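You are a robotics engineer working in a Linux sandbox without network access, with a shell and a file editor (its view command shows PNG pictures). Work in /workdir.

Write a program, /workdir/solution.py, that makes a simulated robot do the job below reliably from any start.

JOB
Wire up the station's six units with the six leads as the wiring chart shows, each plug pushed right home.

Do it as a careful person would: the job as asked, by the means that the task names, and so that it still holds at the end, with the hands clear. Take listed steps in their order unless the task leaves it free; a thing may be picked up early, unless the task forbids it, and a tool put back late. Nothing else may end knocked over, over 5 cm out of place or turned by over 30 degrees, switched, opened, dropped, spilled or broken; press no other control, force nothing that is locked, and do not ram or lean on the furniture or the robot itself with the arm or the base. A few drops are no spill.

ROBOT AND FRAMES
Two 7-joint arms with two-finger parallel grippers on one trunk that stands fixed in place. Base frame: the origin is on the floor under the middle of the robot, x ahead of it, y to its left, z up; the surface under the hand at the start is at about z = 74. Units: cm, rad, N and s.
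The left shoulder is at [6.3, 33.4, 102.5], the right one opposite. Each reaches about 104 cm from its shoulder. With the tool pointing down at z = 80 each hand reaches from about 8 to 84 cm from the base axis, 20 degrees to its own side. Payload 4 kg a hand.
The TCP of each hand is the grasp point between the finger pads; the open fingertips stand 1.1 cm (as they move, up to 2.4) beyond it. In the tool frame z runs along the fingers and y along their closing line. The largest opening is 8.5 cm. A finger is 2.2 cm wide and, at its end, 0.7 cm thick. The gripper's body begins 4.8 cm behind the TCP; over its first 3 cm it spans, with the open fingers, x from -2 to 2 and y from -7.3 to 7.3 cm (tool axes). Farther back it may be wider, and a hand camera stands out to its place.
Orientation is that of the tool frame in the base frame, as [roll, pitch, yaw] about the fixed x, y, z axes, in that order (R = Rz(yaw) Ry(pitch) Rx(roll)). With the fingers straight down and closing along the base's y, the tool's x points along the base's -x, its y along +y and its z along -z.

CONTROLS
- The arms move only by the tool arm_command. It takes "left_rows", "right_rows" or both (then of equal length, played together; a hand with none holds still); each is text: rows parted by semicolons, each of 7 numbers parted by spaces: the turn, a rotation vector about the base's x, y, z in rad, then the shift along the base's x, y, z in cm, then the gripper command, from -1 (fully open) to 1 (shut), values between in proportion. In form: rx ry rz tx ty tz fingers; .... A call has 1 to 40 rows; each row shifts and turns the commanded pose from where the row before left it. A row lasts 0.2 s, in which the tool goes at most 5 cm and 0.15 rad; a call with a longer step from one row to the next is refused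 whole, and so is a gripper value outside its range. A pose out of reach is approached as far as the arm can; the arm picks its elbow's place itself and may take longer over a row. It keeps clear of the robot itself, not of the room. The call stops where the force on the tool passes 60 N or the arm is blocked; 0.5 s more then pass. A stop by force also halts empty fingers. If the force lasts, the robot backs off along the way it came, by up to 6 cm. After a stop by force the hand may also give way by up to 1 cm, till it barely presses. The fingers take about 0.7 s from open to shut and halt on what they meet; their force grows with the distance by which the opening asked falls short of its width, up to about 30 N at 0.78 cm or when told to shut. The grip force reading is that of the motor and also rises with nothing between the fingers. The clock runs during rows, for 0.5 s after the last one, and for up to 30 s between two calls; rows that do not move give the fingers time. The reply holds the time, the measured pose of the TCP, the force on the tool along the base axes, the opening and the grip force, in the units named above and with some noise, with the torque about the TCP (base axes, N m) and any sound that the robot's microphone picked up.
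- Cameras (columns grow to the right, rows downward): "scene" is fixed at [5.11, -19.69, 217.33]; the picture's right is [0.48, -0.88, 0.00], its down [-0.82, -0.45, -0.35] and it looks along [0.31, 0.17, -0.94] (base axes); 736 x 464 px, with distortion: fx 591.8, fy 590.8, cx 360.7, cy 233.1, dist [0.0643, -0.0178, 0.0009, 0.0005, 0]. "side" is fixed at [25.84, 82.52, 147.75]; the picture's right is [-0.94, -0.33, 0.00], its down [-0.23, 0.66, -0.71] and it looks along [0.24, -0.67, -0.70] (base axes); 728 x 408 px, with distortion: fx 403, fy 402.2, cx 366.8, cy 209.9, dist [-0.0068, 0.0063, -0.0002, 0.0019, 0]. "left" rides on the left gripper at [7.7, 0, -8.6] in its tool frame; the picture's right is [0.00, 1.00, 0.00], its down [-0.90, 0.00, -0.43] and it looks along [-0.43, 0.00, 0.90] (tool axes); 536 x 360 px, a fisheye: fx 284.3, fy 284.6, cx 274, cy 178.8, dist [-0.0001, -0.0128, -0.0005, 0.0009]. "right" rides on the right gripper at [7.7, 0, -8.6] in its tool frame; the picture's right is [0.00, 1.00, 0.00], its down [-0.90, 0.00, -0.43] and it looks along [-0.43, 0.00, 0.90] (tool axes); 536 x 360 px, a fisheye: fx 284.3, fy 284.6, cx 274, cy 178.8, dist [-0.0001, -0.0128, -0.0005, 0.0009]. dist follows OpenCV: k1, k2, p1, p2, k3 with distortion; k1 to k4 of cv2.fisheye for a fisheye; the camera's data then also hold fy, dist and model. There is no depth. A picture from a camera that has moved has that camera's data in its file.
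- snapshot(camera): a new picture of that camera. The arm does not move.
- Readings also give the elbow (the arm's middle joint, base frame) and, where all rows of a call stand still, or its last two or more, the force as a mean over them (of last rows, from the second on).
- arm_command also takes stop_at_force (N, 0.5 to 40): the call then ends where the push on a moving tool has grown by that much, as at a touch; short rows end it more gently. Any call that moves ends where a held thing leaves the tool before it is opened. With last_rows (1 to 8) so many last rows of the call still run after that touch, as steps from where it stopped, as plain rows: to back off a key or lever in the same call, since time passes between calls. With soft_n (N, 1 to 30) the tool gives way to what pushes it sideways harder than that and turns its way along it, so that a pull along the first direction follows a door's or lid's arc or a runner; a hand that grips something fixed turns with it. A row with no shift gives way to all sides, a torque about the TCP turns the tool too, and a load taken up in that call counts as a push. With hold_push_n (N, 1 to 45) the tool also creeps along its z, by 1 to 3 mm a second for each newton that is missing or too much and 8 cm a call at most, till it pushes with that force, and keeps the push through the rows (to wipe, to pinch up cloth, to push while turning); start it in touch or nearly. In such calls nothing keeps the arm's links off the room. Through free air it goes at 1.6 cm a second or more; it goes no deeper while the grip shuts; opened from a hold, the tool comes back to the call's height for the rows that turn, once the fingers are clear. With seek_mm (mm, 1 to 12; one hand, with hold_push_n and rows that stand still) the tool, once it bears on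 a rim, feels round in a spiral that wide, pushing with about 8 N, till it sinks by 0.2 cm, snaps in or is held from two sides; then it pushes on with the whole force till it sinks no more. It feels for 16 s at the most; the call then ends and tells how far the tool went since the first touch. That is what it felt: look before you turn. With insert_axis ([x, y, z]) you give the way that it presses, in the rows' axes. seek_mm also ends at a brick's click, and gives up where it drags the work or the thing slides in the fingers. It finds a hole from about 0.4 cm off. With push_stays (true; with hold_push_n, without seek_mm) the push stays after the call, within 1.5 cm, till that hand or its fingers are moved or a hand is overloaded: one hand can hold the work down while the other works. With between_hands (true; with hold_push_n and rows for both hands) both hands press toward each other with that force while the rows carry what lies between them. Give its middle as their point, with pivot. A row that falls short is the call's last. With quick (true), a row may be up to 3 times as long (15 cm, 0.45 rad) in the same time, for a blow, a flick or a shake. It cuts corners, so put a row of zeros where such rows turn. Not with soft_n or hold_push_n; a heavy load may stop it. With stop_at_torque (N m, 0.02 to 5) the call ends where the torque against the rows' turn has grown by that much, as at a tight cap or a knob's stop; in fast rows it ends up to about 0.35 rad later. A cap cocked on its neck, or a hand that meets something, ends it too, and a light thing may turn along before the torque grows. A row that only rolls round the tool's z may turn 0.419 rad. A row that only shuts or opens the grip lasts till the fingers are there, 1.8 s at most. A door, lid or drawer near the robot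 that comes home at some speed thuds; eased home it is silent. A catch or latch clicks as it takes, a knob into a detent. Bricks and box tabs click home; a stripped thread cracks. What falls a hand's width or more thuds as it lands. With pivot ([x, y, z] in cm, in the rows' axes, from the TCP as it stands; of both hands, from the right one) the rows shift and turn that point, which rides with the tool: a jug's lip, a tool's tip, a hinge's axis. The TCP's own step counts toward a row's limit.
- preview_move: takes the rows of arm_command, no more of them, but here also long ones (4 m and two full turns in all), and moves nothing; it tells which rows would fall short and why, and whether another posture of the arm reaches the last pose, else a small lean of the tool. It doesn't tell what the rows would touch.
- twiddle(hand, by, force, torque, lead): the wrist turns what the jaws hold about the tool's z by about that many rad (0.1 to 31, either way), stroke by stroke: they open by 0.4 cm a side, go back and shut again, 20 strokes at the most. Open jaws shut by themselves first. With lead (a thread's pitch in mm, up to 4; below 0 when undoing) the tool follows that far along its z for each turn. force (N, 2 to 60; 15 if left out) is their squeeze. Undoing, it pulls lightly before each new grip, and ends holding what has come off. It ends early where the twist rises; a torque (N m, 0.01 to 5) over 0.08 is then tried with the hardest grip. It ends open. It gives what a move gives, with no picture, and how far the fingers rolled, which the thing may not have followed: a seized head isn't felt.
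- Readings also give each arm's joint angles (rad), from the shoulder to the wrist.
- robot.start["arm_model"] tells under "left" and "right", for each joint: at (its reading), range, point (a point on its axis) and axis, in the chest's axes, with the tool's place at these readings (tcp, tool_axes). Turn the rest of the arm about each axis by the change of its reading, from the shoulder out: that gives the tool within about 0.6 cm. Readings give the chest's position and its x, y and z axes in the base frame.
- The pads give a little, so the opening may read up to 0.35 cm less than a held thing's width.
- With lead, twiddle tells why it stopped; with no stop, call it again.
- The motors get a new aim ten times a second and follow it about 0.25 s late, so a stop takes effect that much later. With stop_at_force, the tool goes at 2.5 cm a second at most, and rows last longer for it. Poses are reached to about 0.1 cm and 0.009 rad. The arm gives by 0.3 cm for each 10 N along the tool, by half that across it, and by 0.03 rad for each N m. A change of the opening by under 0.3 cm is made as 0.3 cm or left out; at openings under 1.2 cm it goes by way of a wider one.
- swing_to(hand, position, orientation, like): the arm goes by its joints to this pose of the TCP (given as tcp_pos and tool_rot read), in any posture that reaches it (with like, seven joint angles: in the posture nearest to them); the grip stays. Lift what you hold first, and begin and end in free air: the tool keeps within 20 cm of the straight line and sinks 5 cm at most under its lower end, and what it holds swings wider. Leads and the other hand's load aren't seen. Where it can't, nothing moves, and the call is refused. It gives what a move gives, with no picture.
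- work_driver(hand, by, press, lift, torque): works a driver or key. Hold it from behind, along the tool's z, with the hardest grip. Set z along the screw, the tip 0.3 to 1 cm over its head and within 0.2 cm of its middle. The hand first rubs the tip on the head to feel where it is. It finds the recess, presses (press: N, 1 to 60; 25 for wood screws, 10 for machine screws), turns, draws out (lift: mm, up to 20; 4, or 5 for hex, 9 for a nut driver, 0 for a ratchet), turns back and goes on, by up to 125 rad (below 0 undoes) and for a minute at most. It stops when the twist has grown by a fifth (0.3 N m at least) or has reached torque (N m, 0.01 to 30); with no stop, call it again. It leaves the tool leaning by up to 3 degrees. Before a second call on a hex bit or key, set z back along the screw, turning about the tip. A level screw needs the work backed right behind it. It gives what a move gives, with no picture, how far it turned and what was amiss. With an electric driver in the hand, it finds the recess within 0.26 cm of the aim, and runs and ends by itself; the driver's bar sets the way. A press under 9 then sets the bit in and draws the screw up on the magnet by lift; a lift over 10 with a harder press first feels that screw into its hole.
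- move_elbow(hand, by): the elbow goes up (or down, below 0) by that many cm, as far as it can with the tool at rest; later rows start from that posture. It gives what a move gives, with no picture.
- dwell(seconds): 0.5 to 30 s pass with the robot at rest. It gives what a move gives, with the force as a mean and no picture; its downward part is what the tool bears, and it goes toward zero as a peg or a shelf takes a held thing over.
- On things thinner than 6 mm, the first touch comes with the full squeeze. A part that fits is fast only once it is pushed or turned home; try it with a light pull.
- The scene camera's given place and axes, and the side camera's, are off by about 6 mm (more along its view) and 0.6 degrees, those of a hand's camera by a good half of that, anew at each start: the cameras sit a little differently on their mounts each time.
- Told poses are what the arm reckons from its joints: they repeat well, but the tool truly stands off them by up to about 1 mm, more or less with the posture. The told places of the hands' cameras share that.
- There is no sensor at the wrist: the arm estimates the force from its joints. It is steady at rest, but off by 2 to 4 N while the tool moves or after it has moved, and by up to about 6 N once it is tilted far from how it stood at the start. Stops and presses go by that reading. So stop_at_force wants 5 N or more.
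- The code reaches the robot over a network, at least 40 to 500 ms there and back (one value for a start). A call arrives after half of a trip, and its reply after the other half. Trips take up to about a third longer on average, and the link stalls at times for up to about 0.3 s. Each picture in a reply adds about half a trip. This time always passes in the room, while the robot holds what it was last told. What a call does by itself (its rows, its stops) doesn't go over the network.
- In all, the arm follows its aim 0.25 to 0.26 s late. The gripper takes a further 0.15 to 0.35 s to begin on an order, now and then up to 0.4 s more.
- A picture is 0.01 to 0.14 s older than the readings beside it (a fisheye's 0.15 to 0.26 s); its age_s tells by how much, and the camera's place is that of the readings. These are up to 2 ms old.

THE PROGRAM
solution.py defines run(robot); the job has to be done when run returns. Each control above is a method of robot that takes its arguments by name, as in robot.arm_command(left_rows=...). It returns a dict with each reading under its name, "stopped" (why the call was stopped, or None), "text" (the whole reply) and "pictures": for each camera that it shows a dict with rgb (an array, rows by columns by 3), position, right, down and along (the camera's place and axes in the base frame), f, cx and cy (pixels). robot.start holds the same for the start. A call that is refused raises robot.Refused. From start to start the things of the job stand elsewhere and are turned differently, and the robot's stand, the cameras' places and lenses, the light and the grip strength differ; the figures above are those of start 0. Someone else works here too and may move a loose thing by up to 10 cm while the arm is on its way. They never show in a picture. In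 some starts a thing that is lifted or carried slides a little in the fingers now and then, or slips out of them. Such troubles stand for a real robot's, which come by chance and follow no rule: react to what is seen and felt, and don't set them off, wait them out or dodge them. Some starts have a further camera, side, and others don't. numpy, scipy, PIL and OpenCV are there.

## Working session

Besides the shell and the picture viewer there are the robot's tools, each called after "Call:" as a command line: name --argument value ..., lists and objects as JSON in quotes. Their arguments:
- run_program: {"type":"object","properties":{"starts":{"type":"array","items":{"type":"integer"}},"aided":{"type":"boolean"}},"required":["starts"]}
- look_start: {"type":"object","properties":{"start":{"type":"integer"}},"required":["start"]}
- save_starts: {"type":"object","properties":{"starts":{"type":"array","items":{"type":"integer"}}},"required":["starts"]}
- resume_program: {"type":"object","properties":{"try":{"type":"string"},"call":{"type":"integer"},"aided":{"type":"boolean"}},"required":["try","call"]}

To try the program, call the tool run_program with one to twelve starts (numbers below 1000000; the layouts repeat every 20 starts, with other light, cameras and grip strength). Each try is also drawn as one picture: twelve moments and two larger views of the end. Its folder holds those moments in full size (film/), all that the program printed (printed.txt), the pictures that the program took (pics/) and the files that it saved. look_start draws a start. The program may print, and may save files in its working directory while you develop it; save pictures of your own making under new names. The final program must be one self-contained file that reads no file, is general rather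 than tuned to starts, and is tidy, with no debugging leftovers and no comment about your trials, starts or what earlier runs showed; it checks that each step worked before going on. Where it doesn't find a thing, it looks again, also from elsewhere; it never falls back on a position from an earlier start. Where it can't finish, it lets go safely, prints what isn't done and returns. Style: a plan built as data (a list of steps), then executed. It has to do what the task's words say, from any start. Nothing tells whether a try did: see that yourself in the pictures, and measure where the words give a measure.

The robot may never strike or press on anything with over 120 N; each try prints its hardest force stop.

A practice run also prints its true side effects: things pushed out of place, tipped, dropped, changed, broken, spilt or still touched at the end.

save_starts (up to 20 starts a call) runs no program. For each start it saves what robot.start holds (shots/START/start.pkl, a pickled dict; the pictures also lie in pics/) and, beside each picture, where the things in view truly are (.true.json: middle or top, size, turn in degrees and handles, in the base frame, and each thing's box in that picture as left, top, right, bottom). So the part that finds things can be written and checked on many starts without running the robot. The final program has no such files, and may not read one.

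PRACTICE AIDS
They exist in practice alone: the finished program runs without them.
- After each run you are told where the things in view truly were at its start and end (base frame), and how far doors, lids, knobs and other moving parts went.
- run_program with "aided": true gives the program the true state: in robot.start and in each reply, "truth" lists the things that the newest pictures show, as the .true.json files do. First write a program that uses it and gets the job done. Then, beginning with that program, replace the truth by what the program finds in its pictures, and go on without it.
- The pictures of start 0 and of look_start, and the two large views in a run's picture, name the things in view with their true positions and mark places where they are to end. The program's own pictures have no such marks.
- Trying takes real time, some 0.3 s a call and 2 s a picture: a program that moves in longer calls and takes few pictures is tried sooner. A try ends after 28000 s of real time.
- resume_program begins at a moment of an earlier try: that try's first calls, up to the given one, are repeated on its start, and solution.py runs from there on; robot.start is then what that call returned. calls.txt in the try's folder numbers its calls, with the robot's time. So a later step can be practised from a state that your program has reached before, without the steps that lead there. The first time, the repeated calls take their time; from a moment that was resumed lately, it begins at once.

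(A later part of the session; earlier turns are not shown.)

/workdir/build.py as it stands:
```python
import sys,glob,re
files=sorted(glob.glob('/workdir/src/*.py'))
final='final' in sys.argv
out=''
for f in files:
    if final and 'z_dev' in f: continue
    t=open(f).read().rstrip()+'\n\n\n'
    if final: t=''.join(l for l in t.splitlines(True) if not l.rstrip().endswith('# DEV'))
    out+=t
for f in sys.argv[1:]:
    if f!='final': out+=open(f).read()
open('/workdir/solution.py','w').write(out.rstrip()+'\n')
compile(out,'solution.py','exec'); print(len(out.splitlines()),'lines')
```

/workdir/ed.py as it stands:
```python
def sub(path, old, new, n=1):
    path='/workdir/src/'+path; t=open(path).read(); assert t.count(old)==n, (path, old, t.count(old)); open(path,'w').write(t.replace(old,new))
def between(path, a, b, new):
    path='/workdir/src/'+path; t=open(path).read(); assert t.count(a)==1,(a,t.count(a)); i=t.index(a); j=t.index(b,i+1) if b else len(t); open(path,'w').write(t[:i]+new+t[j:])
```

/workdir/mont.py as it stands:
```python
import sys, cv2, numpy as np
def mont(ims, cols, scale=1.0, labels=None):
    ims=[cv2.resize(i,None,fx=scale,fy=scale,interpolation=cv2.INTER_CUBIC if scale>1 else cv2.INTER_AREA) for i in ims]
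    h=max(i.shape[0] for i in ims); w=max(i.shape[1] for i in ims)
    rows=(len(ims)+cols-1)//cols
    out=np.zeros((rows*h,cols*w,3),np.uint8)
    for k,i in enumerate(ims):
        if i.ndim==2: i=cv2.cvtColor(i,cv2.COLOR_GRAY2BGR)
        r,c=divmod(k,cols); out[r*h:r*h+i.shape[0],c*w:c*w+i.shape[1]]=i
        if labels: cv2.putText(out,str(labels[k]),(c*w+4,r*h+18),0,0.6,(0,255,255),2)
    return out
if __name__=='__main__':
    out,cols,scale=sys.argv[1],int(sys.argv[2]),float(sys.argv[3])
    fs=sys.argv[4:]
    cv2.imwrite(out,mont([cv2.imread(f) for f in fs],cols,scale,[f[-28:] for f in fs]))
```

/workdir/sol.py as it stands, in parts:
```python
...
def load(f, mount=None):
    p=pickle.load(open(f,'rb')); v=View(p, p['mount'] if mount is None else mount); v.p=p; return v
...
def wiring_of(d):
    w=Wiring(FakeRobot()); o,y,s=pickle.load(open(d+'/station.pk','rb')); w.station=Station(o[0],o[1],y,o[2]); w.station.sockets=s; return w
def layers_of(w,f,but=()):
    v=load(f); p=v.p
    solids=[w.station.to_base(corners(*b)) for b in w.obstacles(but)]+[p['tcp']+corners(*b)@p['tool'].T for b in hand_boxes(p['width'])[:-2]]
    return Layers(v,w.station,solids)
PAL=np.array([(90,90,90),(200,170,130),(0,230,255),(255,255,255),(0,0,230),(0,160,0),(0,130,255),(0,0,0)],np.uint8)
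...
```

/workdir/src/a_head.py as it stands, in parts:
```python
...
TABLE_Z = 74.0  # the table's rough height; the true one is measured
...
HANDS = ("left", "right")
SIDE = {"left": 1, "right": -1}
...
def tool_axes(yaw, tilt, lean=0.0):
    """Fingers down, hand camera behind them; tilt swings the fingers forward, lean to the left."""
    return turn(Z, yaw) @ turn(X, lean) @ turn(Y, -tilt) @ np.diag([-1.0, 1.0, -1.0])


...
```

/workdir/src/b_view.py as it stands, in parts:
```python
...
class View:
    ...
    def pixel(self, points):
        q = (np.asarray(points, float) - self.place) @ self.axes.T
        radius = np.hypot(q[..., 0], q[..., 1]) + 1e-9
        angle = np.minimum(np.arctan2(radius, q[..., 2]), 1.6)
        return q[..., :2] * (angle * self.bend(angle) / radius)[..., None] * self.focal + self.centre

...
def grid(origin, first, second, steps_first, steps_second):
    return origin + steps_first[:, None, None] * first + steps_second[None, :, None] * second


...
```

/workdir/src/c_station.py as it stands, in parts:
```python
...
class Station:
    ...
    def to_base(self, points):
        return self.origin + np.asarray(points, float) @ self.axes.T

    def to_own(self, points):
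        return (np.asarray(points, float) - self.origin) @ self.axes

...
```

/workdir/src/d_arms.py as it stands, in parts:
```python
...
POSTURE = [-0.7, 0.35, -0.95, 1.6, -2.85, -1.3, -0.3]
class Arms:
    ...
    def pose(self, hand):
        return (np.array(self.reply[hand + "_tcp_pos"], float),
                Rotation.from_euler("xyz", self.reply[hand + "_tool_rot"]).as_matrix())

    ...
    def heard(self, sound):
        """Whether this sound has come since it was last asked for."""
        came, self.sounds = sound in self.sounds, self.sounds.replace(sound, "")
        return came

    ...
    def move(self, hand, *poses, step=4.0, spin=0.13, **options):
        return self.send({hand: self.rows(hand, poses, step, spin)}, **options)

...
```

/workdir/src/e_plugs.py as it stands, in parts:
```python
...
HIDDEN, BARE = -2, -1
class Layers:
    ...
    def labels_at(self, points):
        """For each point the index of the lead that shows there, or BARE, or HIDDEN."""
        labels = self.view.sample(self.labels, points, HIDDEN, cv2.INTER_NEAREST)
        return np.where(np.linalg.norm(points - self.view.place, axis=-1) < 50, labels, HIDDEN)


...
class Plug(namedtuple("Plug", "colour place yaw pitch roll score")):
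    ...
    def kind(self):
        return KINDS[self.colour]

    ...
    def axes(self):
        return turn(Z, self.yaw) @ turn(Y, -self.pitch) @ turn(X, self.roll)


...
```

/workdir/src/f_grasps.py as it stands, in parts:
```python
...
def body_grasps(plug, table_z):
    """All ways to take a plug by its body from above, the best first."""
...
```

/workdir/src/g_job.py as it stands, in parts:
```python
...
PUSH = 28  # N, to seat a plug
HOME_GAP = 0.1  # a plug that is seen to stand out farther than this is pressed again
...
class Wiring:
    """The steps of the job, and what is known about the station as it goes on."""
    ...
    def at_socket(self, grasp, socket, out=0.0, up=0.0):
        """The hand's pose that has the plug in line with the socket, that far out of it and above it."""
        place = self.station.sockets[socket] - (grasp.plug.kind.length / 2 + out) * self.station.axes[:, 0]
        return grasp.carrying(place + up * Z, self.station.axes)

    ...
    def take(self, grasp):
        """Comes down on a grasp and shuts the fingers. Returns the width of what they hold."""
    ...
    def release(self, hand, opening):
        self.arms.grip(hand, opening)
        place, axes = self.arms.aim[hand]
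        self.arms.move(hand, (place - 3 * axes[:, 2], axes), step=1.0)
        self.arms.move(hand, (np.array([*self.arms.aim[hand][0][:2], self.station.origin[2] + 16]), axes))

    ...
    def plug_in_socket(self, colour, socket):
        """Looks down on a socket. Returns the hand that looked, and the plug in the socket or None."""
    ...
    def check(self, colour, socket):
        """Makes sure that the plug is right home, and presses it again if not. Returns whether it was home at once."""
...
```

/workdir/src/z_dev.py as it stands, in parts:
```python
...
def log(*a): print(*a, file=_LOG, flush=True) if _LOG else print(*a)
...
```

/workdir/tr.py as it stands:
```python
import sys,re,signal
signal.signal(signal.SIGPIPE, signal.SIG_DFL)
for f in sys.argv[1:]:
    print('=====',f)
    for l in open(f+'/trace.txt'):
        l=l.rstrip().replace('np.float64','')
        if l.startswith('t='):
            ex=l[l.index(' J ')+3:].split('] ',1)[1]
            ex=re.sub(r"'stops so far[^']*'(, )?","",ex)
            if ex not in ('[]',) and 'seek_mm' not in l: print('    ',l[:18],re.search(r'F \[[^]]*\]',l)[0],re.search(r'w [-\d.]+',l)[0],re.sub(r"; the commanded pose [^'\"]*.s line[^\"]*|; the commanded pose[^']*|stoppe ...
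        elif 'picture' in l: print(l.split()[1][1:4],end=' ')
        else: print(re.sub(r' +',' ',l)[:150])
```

View /workdir/runs/008_start17/film.png

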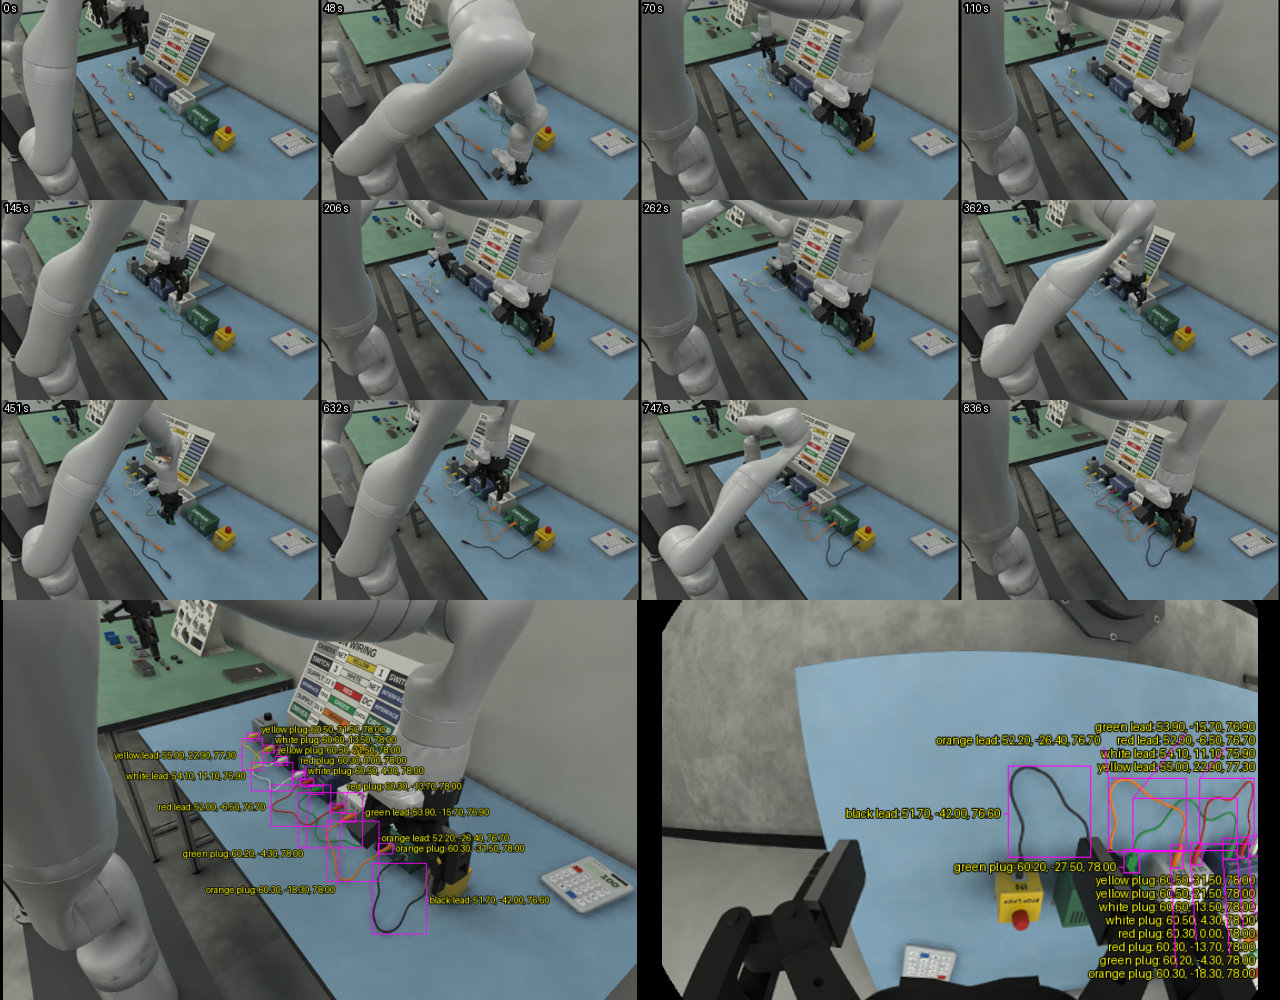

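```bash
cd /workdir && python3 tr.py runs/008_start17 | sed 's/ err \[.*tilt/ tilt/' | grep -v "down\|held" | cut -c1-150 | sed -n 5,72p; grep -c "pop" runs/008_start*/trace.txt
```

```text
     t=46.9 right n=27  F [1.1, 1.1, 1.6] w 1.48 ["row 19: the force "]
     t=48.0 right n=10  F [1.1, 1.4, 1.1] w 1.48 ["row 3: the force "]
table [(73.9742323350227), (73.9942323350227)]
002 003 004 005 006 007 008 009 010 011 sockets [61.8 -6.45 73.99] -0.0 13
012 013 #### room for yellow ['white']
## white [([-1.6, 21.8], -1.28, 0.89), ([-7.2, 53.9], 1.64, 0.79)]
014 015  fit 0.90 0.91 tilt 90 size [1.5, 1.4, 5.1]
 cord left cost 2.61 open 3.0 [-3.9 28.3 2.5] yaw -0.62
016  width 0.27
 spot [-20. 20.8 0.7] yaw -1.93 room 1.7
017 018 019 #### room for yellow ['white']
## white [([-17.3, 20.2], -1.47, 0.89), ([-8.3, 50.0], 1.12, 0.85)]
020 021  fit 0.87 0.88 tilt 90 size [1.5, 1.4, 5.1]
 cord left cost 1.60 open 5.0 [-9.6 47.7 2. ] yaw 1.69
022  width 0.7
 spot [-25. 50.9 0.7] yaw 1.65 room 2.9
023      t=134.6 left n=16  F [-1.4, -0.2, 1.4] w 0.70 ["row 16: the force "]
024 025 #### room for yellow []
026 027 ## yellow [([-14.3, 18.1], -1.18, 0.89), ([-8.1, 45.8], 0.64, 0.82)]
028 029  fit 0.85 0.87 tilt 90 size [1.5, 1.4, 5.1]
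 body left ('CAMERA', 'NET') cost 0.00 lean 0.0 open 2.9
030  width 1.52
031  seek True [ 0.04 -0.02 0.08]
032  seated ('CAMERA', 'NET') 0.94 [-0.01 0.04 0. ] tilt 89 size [1.5, 1.4, 5.1]
033 034 ## yellow [([-14.5, 18.1], -1.25, 0.89)]
035 036  fit 0.88 0.88 tilt 90 size [1.5, 1.4, 5.1]
 body left ('SWITCH', '1') cost 0.42 lean 0.0 open 2.9
037  width 1.52
038  seek True [ 0.21 -0.02 0.45]
039  seated ('SWITCH', '1') 0.94 [ 0.08 -0.01 0. ] tilt 89 size [1.5, 1.4, 5.1]
040 041 #### room for white []
042 043 ## white [([-16.8, 21.5], -1.67, 0.88), ([-26.5, 50.4], 2.22, 0.8)]
044 045  fit 0.78 0.84 tilt 82 size [1.5, 1.4, 5.1]
 body left ('INTERFACE', 'NET') cost 0.00 lean 0.0 open 2.9
046  width 1.48
047  seek False [-0.54 -0.04 0.68]
     t=258.4 left n=14  F [-0.9, -0.1, -0.6] w 1.52 ["row 7: the force "]
 push False [-0.49 -0.06 0.69]
048      t=259.8 left n=8 d F [-0.2, -0.2, -0.4] w 1.48 ["row 4: the force "]
 holds
     t=261.9 left n=15  F [-0.9, -1.1, -0.7] w 1.48 ["row 8: the force "]
049  seated ('INTERFACE', 'NET') 0.94 [-0.62 0.22 0. ] tilt 87 size [1.5, 1.4, 5.1]
050  width 1.52
     t=276.7 left n=14  F [-0.6, -1.0, 1.5] w 1.48 ["row 8: the force "]
 pressed False
051  seated ('INTERFACE', 'NET') 0.94 [-0.43 0.25 0. ] tilt 87 size [1.5, 1.4, 5.1]
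052  width 1.52
     t=291.1 left n=15  F [-0.4, -4.0, -1.2] w 1.52 ["row 9: the force "]
 pressed False
053  seated ('INTERFACE', 'NET') 0.94 [-0.41 0.3 0. ] tilt 87 size [1.5, 1.4, 5.1]
054  width 1.52
     t=307.1 left n=14  F [-1.0, -0.2, -0.1] w 1.52 ["row 10: the force "]
 pressed False
055 056 ## white [([-17.9, 37.5], 2.08, 0.8)]
057 058  fit 0.77 0.78 tilt 91 size [1.5, 1.4, 5.1]
 body left ('SWITCH', '3') cost 0.00 lean 0.0 open 2.9
059  width 1.52
060  seek True [ 0.17 -0.04 0.03]
061  seated ('SWITCH', '3') 0.93 [0.04 0.01 0. ] tilt 89 size [1.5, 1.4, 5.1]
062 063 #### room for green []
064 065 ## green [([-4.2, -38.0], -1.51, 0.81), ([-4.6, -6.1], 1.55, 0.81)]
066 067  fit 0.84 0.84 tilt 90 size [1.7, 1.1, 4.9]
 cord right cost 2.37 open 2.8 [ -5.3 -12.5 2.5] yaw 0.89
068  width 0.27
 spot [-10. -5.1 0.5] yaw 1.74 room 3.5
069 070 071 ## green [([-5.1, -36.0], -1.2, 0.84), ([-7.4, -5.5], 1.27, 0.83)]
072 073  fit 0.84 0.86 tilt 90 size [1.7, 1.1, 4.9]
 body right ('INTERFACE', 'TOOL') cost 0.02 lean 0.0 open 3.1
runs/008_start0/trace.txt:0
runs/008_start12/trace.txt:0
runs/008_start13/trace.txt:0
runs/008_start17/trace.txt:0
runs/008_start18/trace.txt:0
runs/008_start3/trace.txt:0
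runs/008_start6/trace.txt:0
runs/008_start7/trace.txt:0
```

```bash
cd /workdir && cat > mp.py <<'E'
# mp.py dir n1 n2 ...: table maps from the survey pairs starting at these picture numbers
exec(open('sol.py').read())
import sys
d='runs/'+sys.argv[1]; w=wiring_of(d); ims=[]; S=0.15
fs=sorted(glob.glob(d+'/*left_survey.pkl'))
ns=[int(a) for a in sys.argv[2:]] or [int(f.split('/p')[-1][:3]) for f in fs]
for n in ns:
    pics=[layers_of(w,glob.glob(d+'/p%03d_*'%k)[0]) for k in (n,n+1)]
    pts=grid(w.station.to_base([0,0,0.3]),w.station.axes[:,0],w.station.axes[:,1],np.arange(-31,3,S),np.arange(-52,58,S))
    a,b=[L.labels_at(pts) for L in pics]; left=w.station.to_own(pts)[...,1]>0
    lab=np.where(left,np.where(a==HIDDEN,b,a),np.where(b==HIDDEN,a,b)).astype(int)
    im=PAL[lab+2][::-1,::-1].copy()
    for y in range(-50,51,10): cv2.putText(im,str(y),(int((58-y)/S)-6,10),0,0.35,(255,255,255))
    ims.append(im)
cv2.imwrite('v.png',mont(ims,2,1.0,['\n'*0+'     %d'%n for n in ns]))
E
python3 mp.py 008_start17 $(ls runs/008_start17/*left_survey.pkl | sed 's/.*\/p0*\([0-9][0-9]*\)_.*/\1/' | sed -n '2,4p;6,11p;13p' | tr '\n' ' ')
```

```text
(no output)
```

View /workdir/v.png

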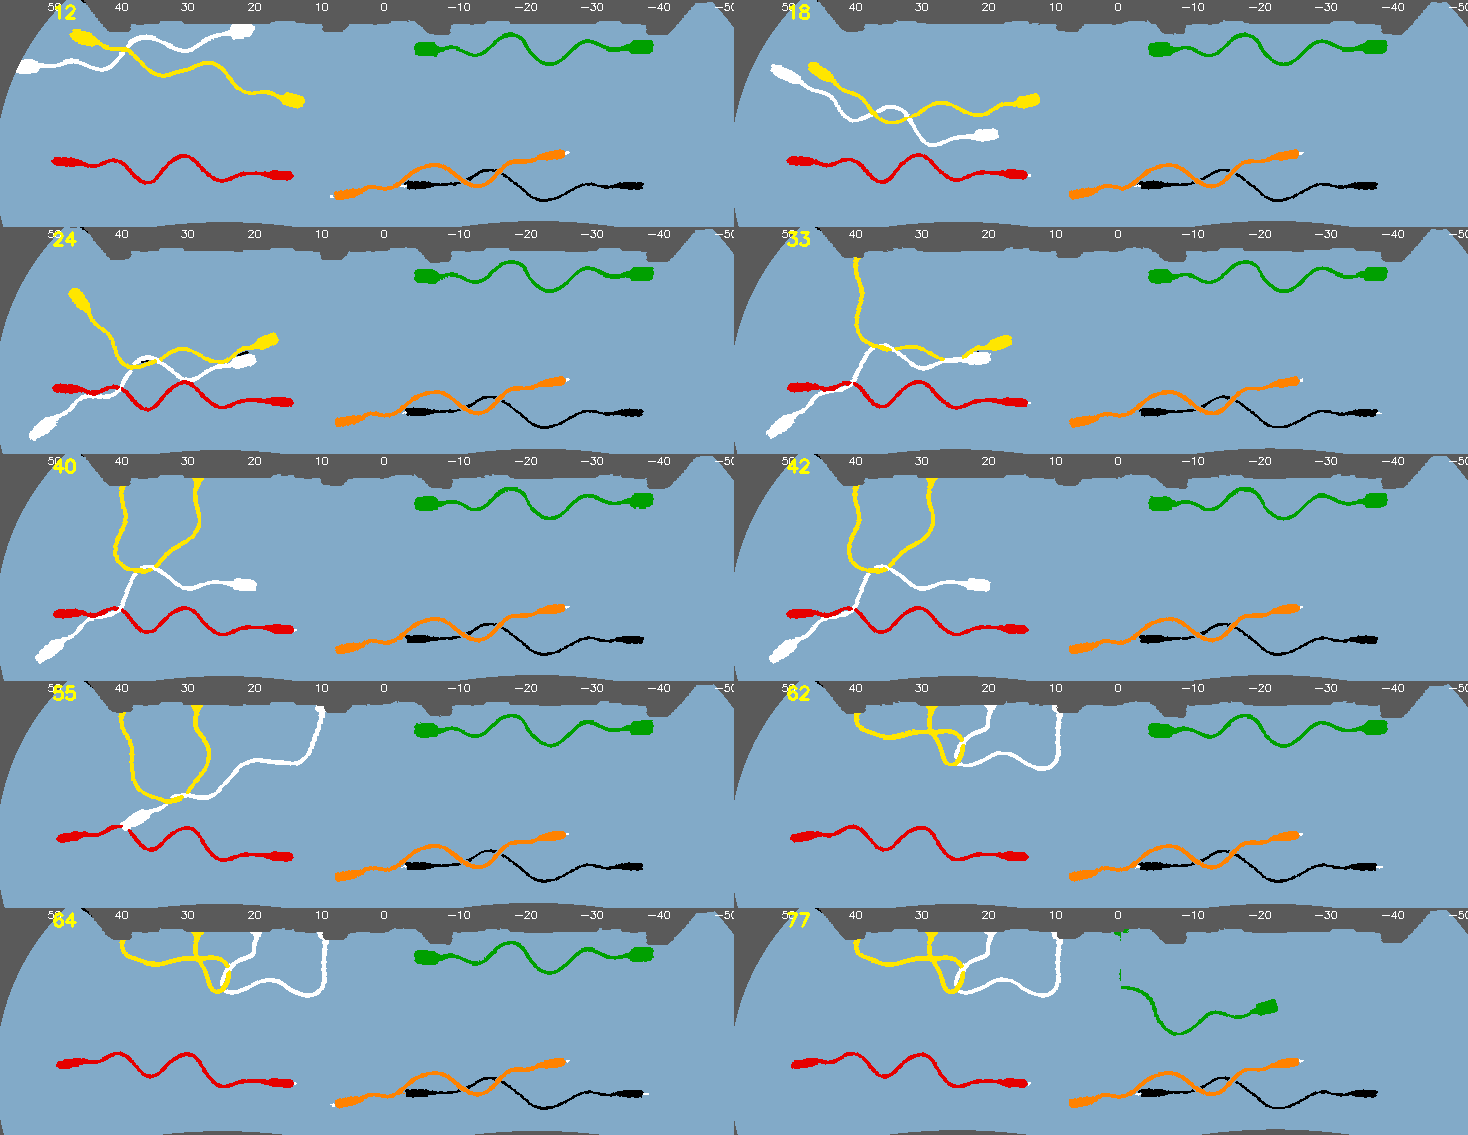

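```bash
cd /workdir && grep -n "" runs/008_start17/trace.txt | sed -n '/picture p044/,/picture p053/p' | grep -v "picture\|o=8.50" | sed 's/np.float64//g; s/ J \[[^]]*\]//; s/insert_axis.*}/}/' | cut -c1-250 | sed 's/^[0-9]*://' | head -30; cat > crop.py <<'E'
# crop.py dir size n...: crops round the latest inspected plug, or the TCP for hand pictures
exec(open('sol.py').read())
import sys
d='runs/'+sys.argv[1]; R=int(sys.argv[2]); ims=[];names=[]
for n in map(int,sys.argv[3:]):
    f=glob.glob(d+'/p%03d_*.pkl'%n)[0]; v=load(f)
    if 'over' in f or 'aside' in f:
        k=max(int(g[-6:-3]) for g in glob.glob(d+'/plug*.pk') if int(g[-6:-3])<=n+1); c=v.pixel(pickle.load(open(d+'/plug%03d.pk'%k,'rb'))[0][1])
    elif 'seated' in f: c=v.pixel(v.place-21*Z+3*X)
    else: c=v.pixel(v.p['tcp']+2*v.p['tool'][:,2])
    c=c.astype(int); im=np.pad(v.p['rgb'],((R,R),(R,R),(0,0)))[c[1]:c[1]+2*R,c[0]:c[0]+2*R]
    ims.append(im[::-1,::-1,::-1].copy()); names.append(f.split('/')[-1][:-4])
cv2.imwrite('v.png',mont(ims,5,140/R,names))
E
python3 crop.py 008_start17 70 44 45 46 47 48 49 50 51 141 142
```

```text
  fit 0.78 0.84 err [-0.11 -0.01  0.3 ] yaw -0.03 pitch -0.03 tilt 82 size [1.5, 1.4, 5.1]
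  body left ('INTERFACE', 'NET') cost 0.00 lean 0.0 open 2.9
t=229.4 left n=13 d=[-0.06, -0.05, -1.68, 1.47, 9.68, 0.87] o=2.90  -> [45.12, 15.68, 88.9] [-3.14, 0.063, 1.456] F [0.8, -1.5, -1.2] T [0.25, -0.17, 0.08] w 2.92 gf 0.0 []
t=231.0 left n=5 d=[0.0, -0.0, -0.0, -0.0, -0.0, -7.0] o=2.90  -> [45.15, 15.65, 81.91] [-3.138, 0.061, 1.457] F [1.1, -2.8, 0.4] T [0.4, -0.06, 0.11] w 2.92 gf 0.0 []
t=232.0 left n=2 d=[-0.0, -0.0, 0.0, -0.08, 0.08, 0.05] o=2.90  -> [45.06, 15.69, 82.0] [3.136, 0.066, 1.457] F [0.1, -0.6, -0.8] T [0.11, -0.16, 0.01] w 2.92 gf 0.1 []
t=234.5 left n=10 d=[0.0, -0.0, -0.0, 0.0, 0.0, -5.0] o=2.90 {'stop_at_force': 7} -> [45.05, 15.71, 77.04] [3.136, 0.065, 1.457] F [0.2, -1.3, 0.6] T [0.08, -0.06, 0.09] w 2.92 gf 0.1 []
  down [-0.02 -0.02  0.08]
t=236.1 left n=1 d=[0.0, 0.0, 0.0, 0.0, 0.0, 0.0] o=0.00  -> [45.08, 15.71, 76.94] [3.136, 0.065, 1.457] F [-0.5, -2.2, 0.2] T [0.23, -0.17, 0.16] w 1.48 gf 40.4 []
  width 1.48
t=239.9 left n=8 d=[0.0, -0.0, -0.0, 0.0, 0.0, 8.0] o=0.00 {'stop_at_force': 7} -> [45.05, 15.72, 85.0] [3.136, 0.065, 1.457] F [1.3, -1.4, -1.6] T [0.05, 0.18, -0.22] w 1.48 gf 40.8 []
t=240.7 left n=1 d=[0.0, -0.0, -0.0, 0.0, 0.0, 0.0] o=0.00 {'stop_at_force': 7} -> [45.03, 15.71, 84.97] [3.136, 0.065, 1.457] F [1.3, -1.3, -1.4] T [0.04, 0.17, -0.21] w 1.48 gf 40.7 []
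t=246.9 left n=15 d=[-0.03, -0.03, 1.68, 8.66, -11.39, -1.25] o=0.00 {'stop_at_force': 7} -> [53.73, 4.3, 83.76] [3.136, 0.107, 3.138] F [-0.6, -0.9, 0.2] T [-0.02, -0.18, 0.06] w 1.52 gf 40.3 []
t=249.3 left n=5 d=[0.0, 0.0, 0.0, 2.0, -0.0, -4.0] o=0.00 {'stop_at_force': 7} -> [55.69, 4.34, 79.77] [3.136, 0.107, 3.138] F [-0.6, -0.2, -1.2] T [-0.11, -0.25, 0.19] w 1.52 gf 41.3 []
t=250.8 left n=4 d=[0.0, 0.0, -0.0, 2.5, -0.0, 0.0] o=0.00  -> [58.24, 4.3, 79.75] [3.136, 0.108, 3.138] F [-0.2, -1.5, -0.5] T [0.1, -0.07, -0.08] w 1.52 gf 41.5 []
t=256.3 left n=2 d=[0.0, 0.0, 0.0, 0.0, 0.0, 0.0] o=0.00 {'hold_push_n': 28, 'seek_mm': 5, '} -> [59.19, 4.3, 80.39] [-3.138, 0.06, 3.138] F [-0.5, -0.8, -1.0] T [-0.34, -0.07, 0.04] w 1.48 gf 40.9 ['the left tool went since the first touch: [0.7
  seek False [-0.54 -0.04  0.68]
t=258.4 left n=14 d=[0.0, 0.0, 0.0, 3.5, -0.0, 0.0] o=0.00 {'stop_at_force': 28} -> [59.24, 4.28, 80.4] [3.138, 0.043, 3.136] F [-0.9, -0.1, -0.6] T [-0.07, 0.04, -0.02] w 1.52 gf 40.8 ["stopped in row 7 (left hand): the force on the tool changed
  push False [-0.49 -0.06  0.69]
t=259.8 left n=8 d=[0.0, 0.0, 0.0, -2.0, 0.0, 0.0] o=0.00 {'stop_at_force': 7} -> [59.19, 4.29, 80.36] [3.14, 0.057, 3.136] F [-0.2, -0.2, -0.4] T [0.02, -0.17, -0.19] w 1.48 gf 41.3 ["stopped in row 4 (left hand): the force on the tool changed b
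  holds
t=261.9 left n=15 d=[0.0, 0.01, 0.0, 3.55, -0.01, 0.04] o=0.00 {'stop_at_force': 28} -> [59.23, 4.29, 80.37] [3.138, 0.041, 3.135] F [-0.9, -1.1, -0.7] T [0.18, 0.08, -0.16] w 1.48 gf 41.2 ["stopped in row 8 (left hand): the force on the tool cha
t=263.1 left n=1 d=[0.0, 0.0, 0.0, 0.0, 0.0, 0.0] o=2.50  -> [59.29, 4.3, 80.31] [-3.14, 0.047, 3.136] F [0.4, -2.6, 0.8] T [0.16, 0.04, -0.08] w 2.50 gf 0.1 []
t=264.4 left n=3 d=[0.0, 0.0, 0.0, -0.12, -0.01, 3.0] o=2.50  -> [59.22, 4.32, 83.37] [-3.14, 0.047, 3.136] F [0.0, -1.3, -1.3] T [0.11, -0.2, -0.19] w 2.50 gf 0.0 []
t=265.5 left n=2 d=[0.0, 0.0, 0.0, 0.0, 0.0, 6.62] o=2.50  -> [59.17, 4.25, 89.97] [-3.138, 0.047, 3.136] F [-1.1, -2.2, -0.4] T [0.33, -0.1, -0.08] w 2.50 gf 0.0 []
  seated ('INTERFACE', 'NET') 0.94 [-0.62  0.22  0.  ] err [ 0.51 -0.16 -0.13] yaw 0.09 pitch 0.00 tilt 87 size [1.5, 1.4, 5.1]
t=268.9 left n=2 d=[-0.01, -0.1, -0.1, -5.42, 0.29, 1.54] o=2.90  -> [59.14, 4.65, 91.92] [-3.135, 0.112, 3.045] F [0.3, -1.5, -0.6] T [0.21, -0.11, -0.11] w 2.96 gf 0.0 []
t=270.4 left n=5 d=[0.0, 0.0, 0.0, -0.0, 0.0, -7.0] o=2.90  -> [59.17, 4.66, 84.88] [-3.135, 0.112, 3.045] F [0.2, -0.4, 0.0] T [0.01, -0.01, -0.14] w 2.96 gf 0.1 []
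t=273.2 left n=11 d=[0.0, 0.0, 0.0, -0.0, 0.0, -5.0] o=2.90 {'stop_at_force': 7} -> [59.1, 4.66, 79.88] [-3.135, 0.11, 3.045] F [-0.4, -0.2, 0.5] T [0.06, -0.07, 0.11] w 2.96 gf 0.2 []
  down [ 0.01  0.03 -0.04]
t=274.6 left n=1 d=[0.0, 0.0, 0.0, 0.0, 0.0, 0.0] o=0.00  -> [59.13, 4.66, 79.95] [-3.135, 0.112, 3.044] F [0.4, -2.0, -0.1] T [0.22, 0.09, 0.1] w 1.52 gf 40.5 []
```

View /workdir/v.png

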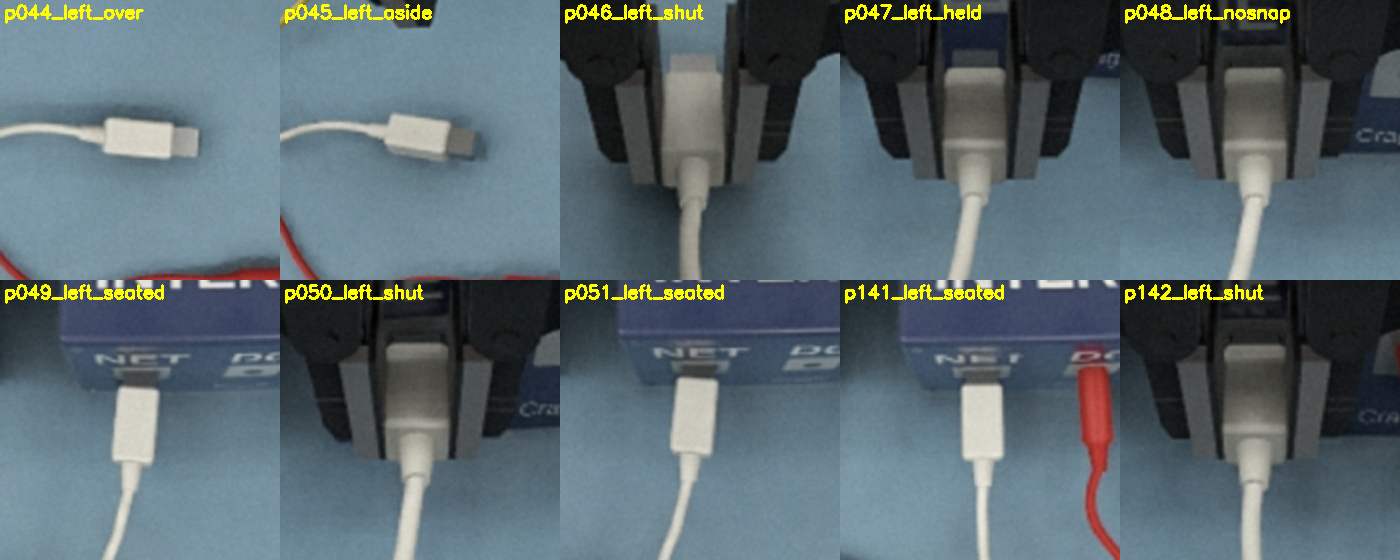

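```bash
cd /workdir && python3 - <<'E'
from ed import *
between('g_job.py','    def check(self','    def take_stock','''    def check(self, colour, socket):
        """Makes sure that the plug is right home; if not, straightens it and presses it again.

        Returns whether it was home at once.
        """
        for presses, pitch in enumerate((0.0, 0.05, -0.05)):
            hand, plug = self.plug_in_socket(colour, socket)
            if plug is None:
                self.seated.discard(socket)
                return False
            out = (self.station.sockets[socket] - plug.place) @ self.station.axes[:, 0] - plug.kind.length / 2
            if out < HOME_GAP:
                return presses == 0
            plug = plug._replace(place=plug.place - 2 * pitch * Z, pitch=pitch)
            grasp = body_grasps(plug, plug.place[2] - plug.kind.height / 2 - 0.2)[0]._replace(hand=hand)
            self.take(grasp)
            self.arms.move(hand, self.at_socket(grasp, socket, out), spin=0.04)
            self.arms.move(hand, self.at_socket(grasp, socket, -3.3), step=0.25, stop_at_force=PUSH + 4 * presses)
            log('  pressed', 'snap' in self.arms.sounds)  # DEV
            self.release(hand, grasp.opening)
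            if not self.arms.heard("snap") and out < 2 * HOME_GAP:
                return presses == 0
        return False

''')
E
cat > e8.py <<'E'
def run(robot):
    w = Wiring(robot); a = w.arms
    for hand in HANDS:
        j0, (p0, _) = list(a.reply[hand + '_joint angles']), a.pose(hand)
        if j0[6] > 0: continue
        for pre in (None, (38, 0), (46, 6)):
            for x, y, z, like in [(38, 33, 34, POSTURE), (46, 33, 34, POSTURE), (46, 20, 34, POSTURE), (46, 45, 34, POSTURE), (46, 33, 42, POSTURE), (46, 33, 34, [0.7, 0.35, 0.95, 1.6, 2.85, -1.3, 0.3])]:
                if pre: a.move(hand, (np.array([pre[0], p0[1], TABLE_Z + 34 + pre[1]]), tool_axes(0, 0)))
                try:
                    a.reply = robot.swing_to(hand=hand, position=[x, y * SIDE[hand], TABLE_Z + z], orientation=[math.pi, 0, math.pi], like=like)
                    print(hand[0], pre, x, y, z, np.round(a.reply[hand + '_joint angles'], 1).tolist(), a.reply['t'], a.reply['stopped'])
                except robot.Refused as e:
                    print(hand[0], pre, x, y, z, 'no'); continue
                try: a.reply = robot.swing_to(hand=hand, position=p0.tolist(), orientation=[math.pi, 0, math.pi], like=j0)
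                except robot.Refused as e: print('no way back'); return
                a.aim[hand] = a.pose(hand)
E
python3 build.py e8.py
```

```text
1475 lines
```

Call:
run_program --starts '[3,11]' --aided true

```text
start 3: the program ran to its end; ended at 416 s after 46 calls; force stops 0; side effects: none; picture: runs/009_start3/film.png
truly, at the start (base frame, cm): yellow lead middle [64.6, 22.4, 74.3]; yellow plug middle [68.7, 38.1, 74.7], turned -15.0 degrees; yellow plug middle [60.5, 6.7, 74.7], turned 165.0 degrees; white lead middle [49.8, 16.6, 74.3]; white plug middle [53.7, 32.4, 74.7], turned -13.0 degrees; white plug middle [46.2, 0.7, 74.7], turned 167.0 degrees; red lead middle [47.8, 27.0, 74.2]; red plug middle [50.4, 42.7, 74.6], turned -9.0 degrees; red plug middle [45.6, 11.1, 74.6], turned 171.0 degrees; green lead middle [62.2, -22.1, 74.2]; green plug middle [59.8, -6.4, 74.5], turned 9.0 degrees; green plug middle [64.6, -37.9, 74.5], turned -171.0 degrees; orange lead middle [66.2, -33.6, 74.5]; orange plug middle [68.7, -17.6, 74.6], turned -5.0 degrees; orange plug middle [65.6, -49.4, 74.6], turned 175.0 degrees; black lead middle [48.9, -23.0, 74.2]
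truly, at the end (base frame, cm): yellow lead middle [64.6, 22.4, 74.3]; yellow plug middle [68.7, 38.1, 74.7], turned -15.0 degrees; yellow plug middle [60.5, 6.7, 74.7], turned 165.0 degrees; white lead middle [49.8, 16.6, 74.3]; white plug middle [53.7, 32.4, 74.7], turned -13.0 degrees; white plug middle [46.2, 0.7, 74.7], turned 167.0 degrees; red lead middle [47.8, 27.0, 74.2]; red plug middle [50.4, 42.7, 74.6], turned -9.0 degrees; red plug middle [45.6, 11.1, 74.6], turned 171.0 degrees; green lead middle [62.2, -22.1, 74.2]; green plug middle [59.8, -6.4, 74.5], turned 9.0 degrees; green plug middle [64.6, -37.9, 74.5], turned -171.0 degrees; orange lead middle [66.2, -33.6, 74.5]; orange plug middle [68.7, -17.6, 74.6], turned -5.0 degrees; orange plug middle [65.6, -49.4, 74.6], turned 175.0 degrees; black lead middle [48.9, -23.0, 74.2]
l None 38 33 34 [-0.9, 0.1, -1.0, 1.7, -3.1, -1.4, -0.1] 11.3 None
l None 46 33 34 [-0.7, 0.3, -0.9, 1.5, -2.9, -1.4, -0.3] 32.5 None
l None 46 20 34 [-0.3, 0.4, -0.9, 1.4, -2.8, -1.5, -0.6] 57.6 None
l None 46 45 34 [-0.9, 0.4, -0.9, 1.4, -2.8, -1.5, -0.0] 80.6 None
l None 46 33 42 [-0.6, 0.3, -1.0, 1.2, -2.9, -1.7, -0.3] 105.4 None
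l None 46 33 34 [0.7, 0.3, 1.0, 1.5, 2.9, -1.4, 0.2] 133.5 None
l (38, 0) 38 33 34 [-0.9, 0.1, -1.0, 1.7, -3.1, -1.4, -0.1] 160.9 None
l (38, 0) 46 33 34 no
l (38, 0) 46 20 34 [-0.3, 0.4, -0.9, 1.4, -2.8, -1.5, -0.6] 185.0 None
l (38, 0) 46 45 34 [-0.9, 0.4, -0.9, 1.4, -2.8, -1.5, 0.0] 212.5 None
l (38, 0) 46 33 42 [-0.6, 0.3, -0.9, 1.2, -2.9, -1.7, -0.2] 241.4 None
l (38, 0) 46 33 34 [0.7, 0.3, 0.9, 1.5, 2.9, -1.5, 0.2] 272.9 None
l (46, 6) 38 33 34 [-1.0, 0.1, -1.0, 1.7, -3.1, -1.4, -0.1] 301.0 None
l (46, 6) 46 33 34 [-0.7, 0.3, -0.9, 1.5, -2.9, -1.5, -0.3] 328.8 None
l (46, 6) 46 20 34 [-0.3, 0.4, -0.9, 1.4, -2.8, -1.5, -0.6] 352.2 None
l (46, 6) 46 45 34 [-0.9, 0.4, -0.9, 1.4, -2.9, -1.5, 0.0] 376.8 None
l (46, 6) 46 33 42 no
l (46, 6) 46 33 34 [0.7, 0.3, 0.9, 1.5, 2.9, -1.5, 0.2] 403.3 None

start 11: the program ran to its end; ended at 412 s after 46 calls; force stops 0; side effects: none; picture: runs/009_start11/film.png
truly, at the start (base frame, cm): yellow lead middle [63.2, 9.2, 74.3]; yellow plug middle [63.5, 25.5, 74.7], turned -1.0 degrees; yellow plug middle [62.9, -7.0, 74.7], turned 179.0 degrees; white lead middle [61.3, -2.4, 74.3]; white plug middle [66.7, 12.9, 74.7], turned -18.0 degrees; white plug middle [56.7, -18.0, 74.7], turned 162.0 degrees; red lead middle [47.3, 10.2, 74.2]; red plug middle [49.3, 26.0, 74.6], turned -7.0 degrees; red plug middle [45.5, -5.8, 74.6], turned 173.0 degrees; green lead middle [64.8, -31.0, 74.2]; green plug middle [65.0, -15.1, 74.5], turned -1.0 degrees; green plug middle [64.4, -47.0, 74.5], turned 179.0 degrees; orange lead middle [52.4, -40.9, 74.2]; orange plug middle [57.5, -25.7, 74.6], turned -19.0 degrees; orange plug middle [47.3, -56.0, 74.6], turned 162.0 degrees; black lead middle [53.3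, -34.9, 74.4]
truly, at the end (base frame, cm): yellow lead middle [63.2, 9.2, 74.3]; yellow plug middle [63.5, 25.5, 74.7], turned -1.0 degrees; yellow plug middle [62.9, -7.0, 74.7], turned 179.0 degrees; white lead middle [61.3, -2.4, 74.3]; white plug middle [66.7, 12.9, 74.7], turned -18.0 degrees; white plug middle [56.7, -18.0, 74.7], turned 162.0 degrees; red lead middle [47.3, 10.2, 74.2]; red plug middle [49.3, 26.0, 74.6], turned -7.0 degrees; red plug middle [45.5, -5.8, 74.6], turned 173.0 degrees; green lead middle [64.8, -31.0, 74.2]; green plug middle [65.0, -15.1, 74.5], turned -1.0 degrees; green plug middle [64.4, -47.0, 74.5], turned 179.0 degrees; orange lead middle [52.4, -40.9, 74.2]; orange plug middle [57.5, -25.7, 74.6], turned -19.0 degrees; orange plug middle [47.3, -56.0, 74.6], turned 162.0 degrees; black lead middle [53.3, -34.9, 74.4]
r None 38 33 34 [-0.9, 0.1, -1.0, 1.7, -3.1, -1.4, -0.1] 11.5 None
r None 46 33 34 [-0.7, 0.3, -0.9, 1.5, -2.9, -1.5, -0.3] 33.0 None
r None 46 20 34 [-0.3, 0.4, -0.9, 1.4, -2.8, -1.5, -0.6] 56.3 None
r None 46 45 34 [-0.9, 0.4, -0.9, 1.4, -2.8, -1.5, 0.0] 82.5 None
r None 46 33 42 [-0.6, 0.3, -1.0, 1.2, -2.9, -1.7, -0.3] 106.6 None
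r None 46 33 34 [0.7, 0.3, 1.0, 1.5, 2.9, -1.5, 0.3] 138.0 None
r (38, 0) 38 33 34 [-0.9, 0.1, -1.0, 1.7, -3.1, -1.4, -0.1] 168.0 None
r (38, 0) 46 33 34 [-0.7, 0.3, -0.9, 1.5, -2.9, -1.5, -0.3] 192.1 None
r (38, 0) 46 20 34 [-0.3, 0.4, -0.9, 1.4, -2.8, -1.5, -0.6] 217.5 None
r (38, 0) 46 45 34 [-0.9, 0.4, -0.9, 1.4, -2.8, -1.5, 0.0] 244.4 None
r (38, 0) 46 33 42 [-0.6, 0.3, -0.9, 1.2, -2.9, -1.7, -0.2] 271.3 None
r (38, 0) 46 33 34 no
r (46, 6) 38 33 34 [-1.0, 0.1, -1.0, 1.7, -3.1, -1.4, -0.1] 296.7 None
r (46, 6) 46 33 34 no
r (46, 6) 46 20 34 [-0.3, 0.4, -0.9, 1.4, -2.8, -1.5, -0.6] 323.9 None
r (46, 6) 46 45 34 [-0.9, 0.4, -0.9, 1.4, -2.9, -1.5, 0.0] 349.4 None
r (46, 6) 46 33 42 [-0.6, 0.3, -1.0, 1.2, -2.9, -1.7, -0.3] 375.7 None
r (46, 6) 46 33 34 [0.7, 0.3, 1.0, 1.5, 2.9, -1.5, 0.3] 400.9 None
```

```bash
cd /workdir && wc -l src/*
```

```text
   98 src/a_head.py
   67 src/b_view.py
  115 src/c_station.py
  139 src/d_arms.py
  251 src/e_plugs.py
  159 src/f_grasps.py
  596 src/g_job.py
   26 src/z_dev.py
 1451 total
```

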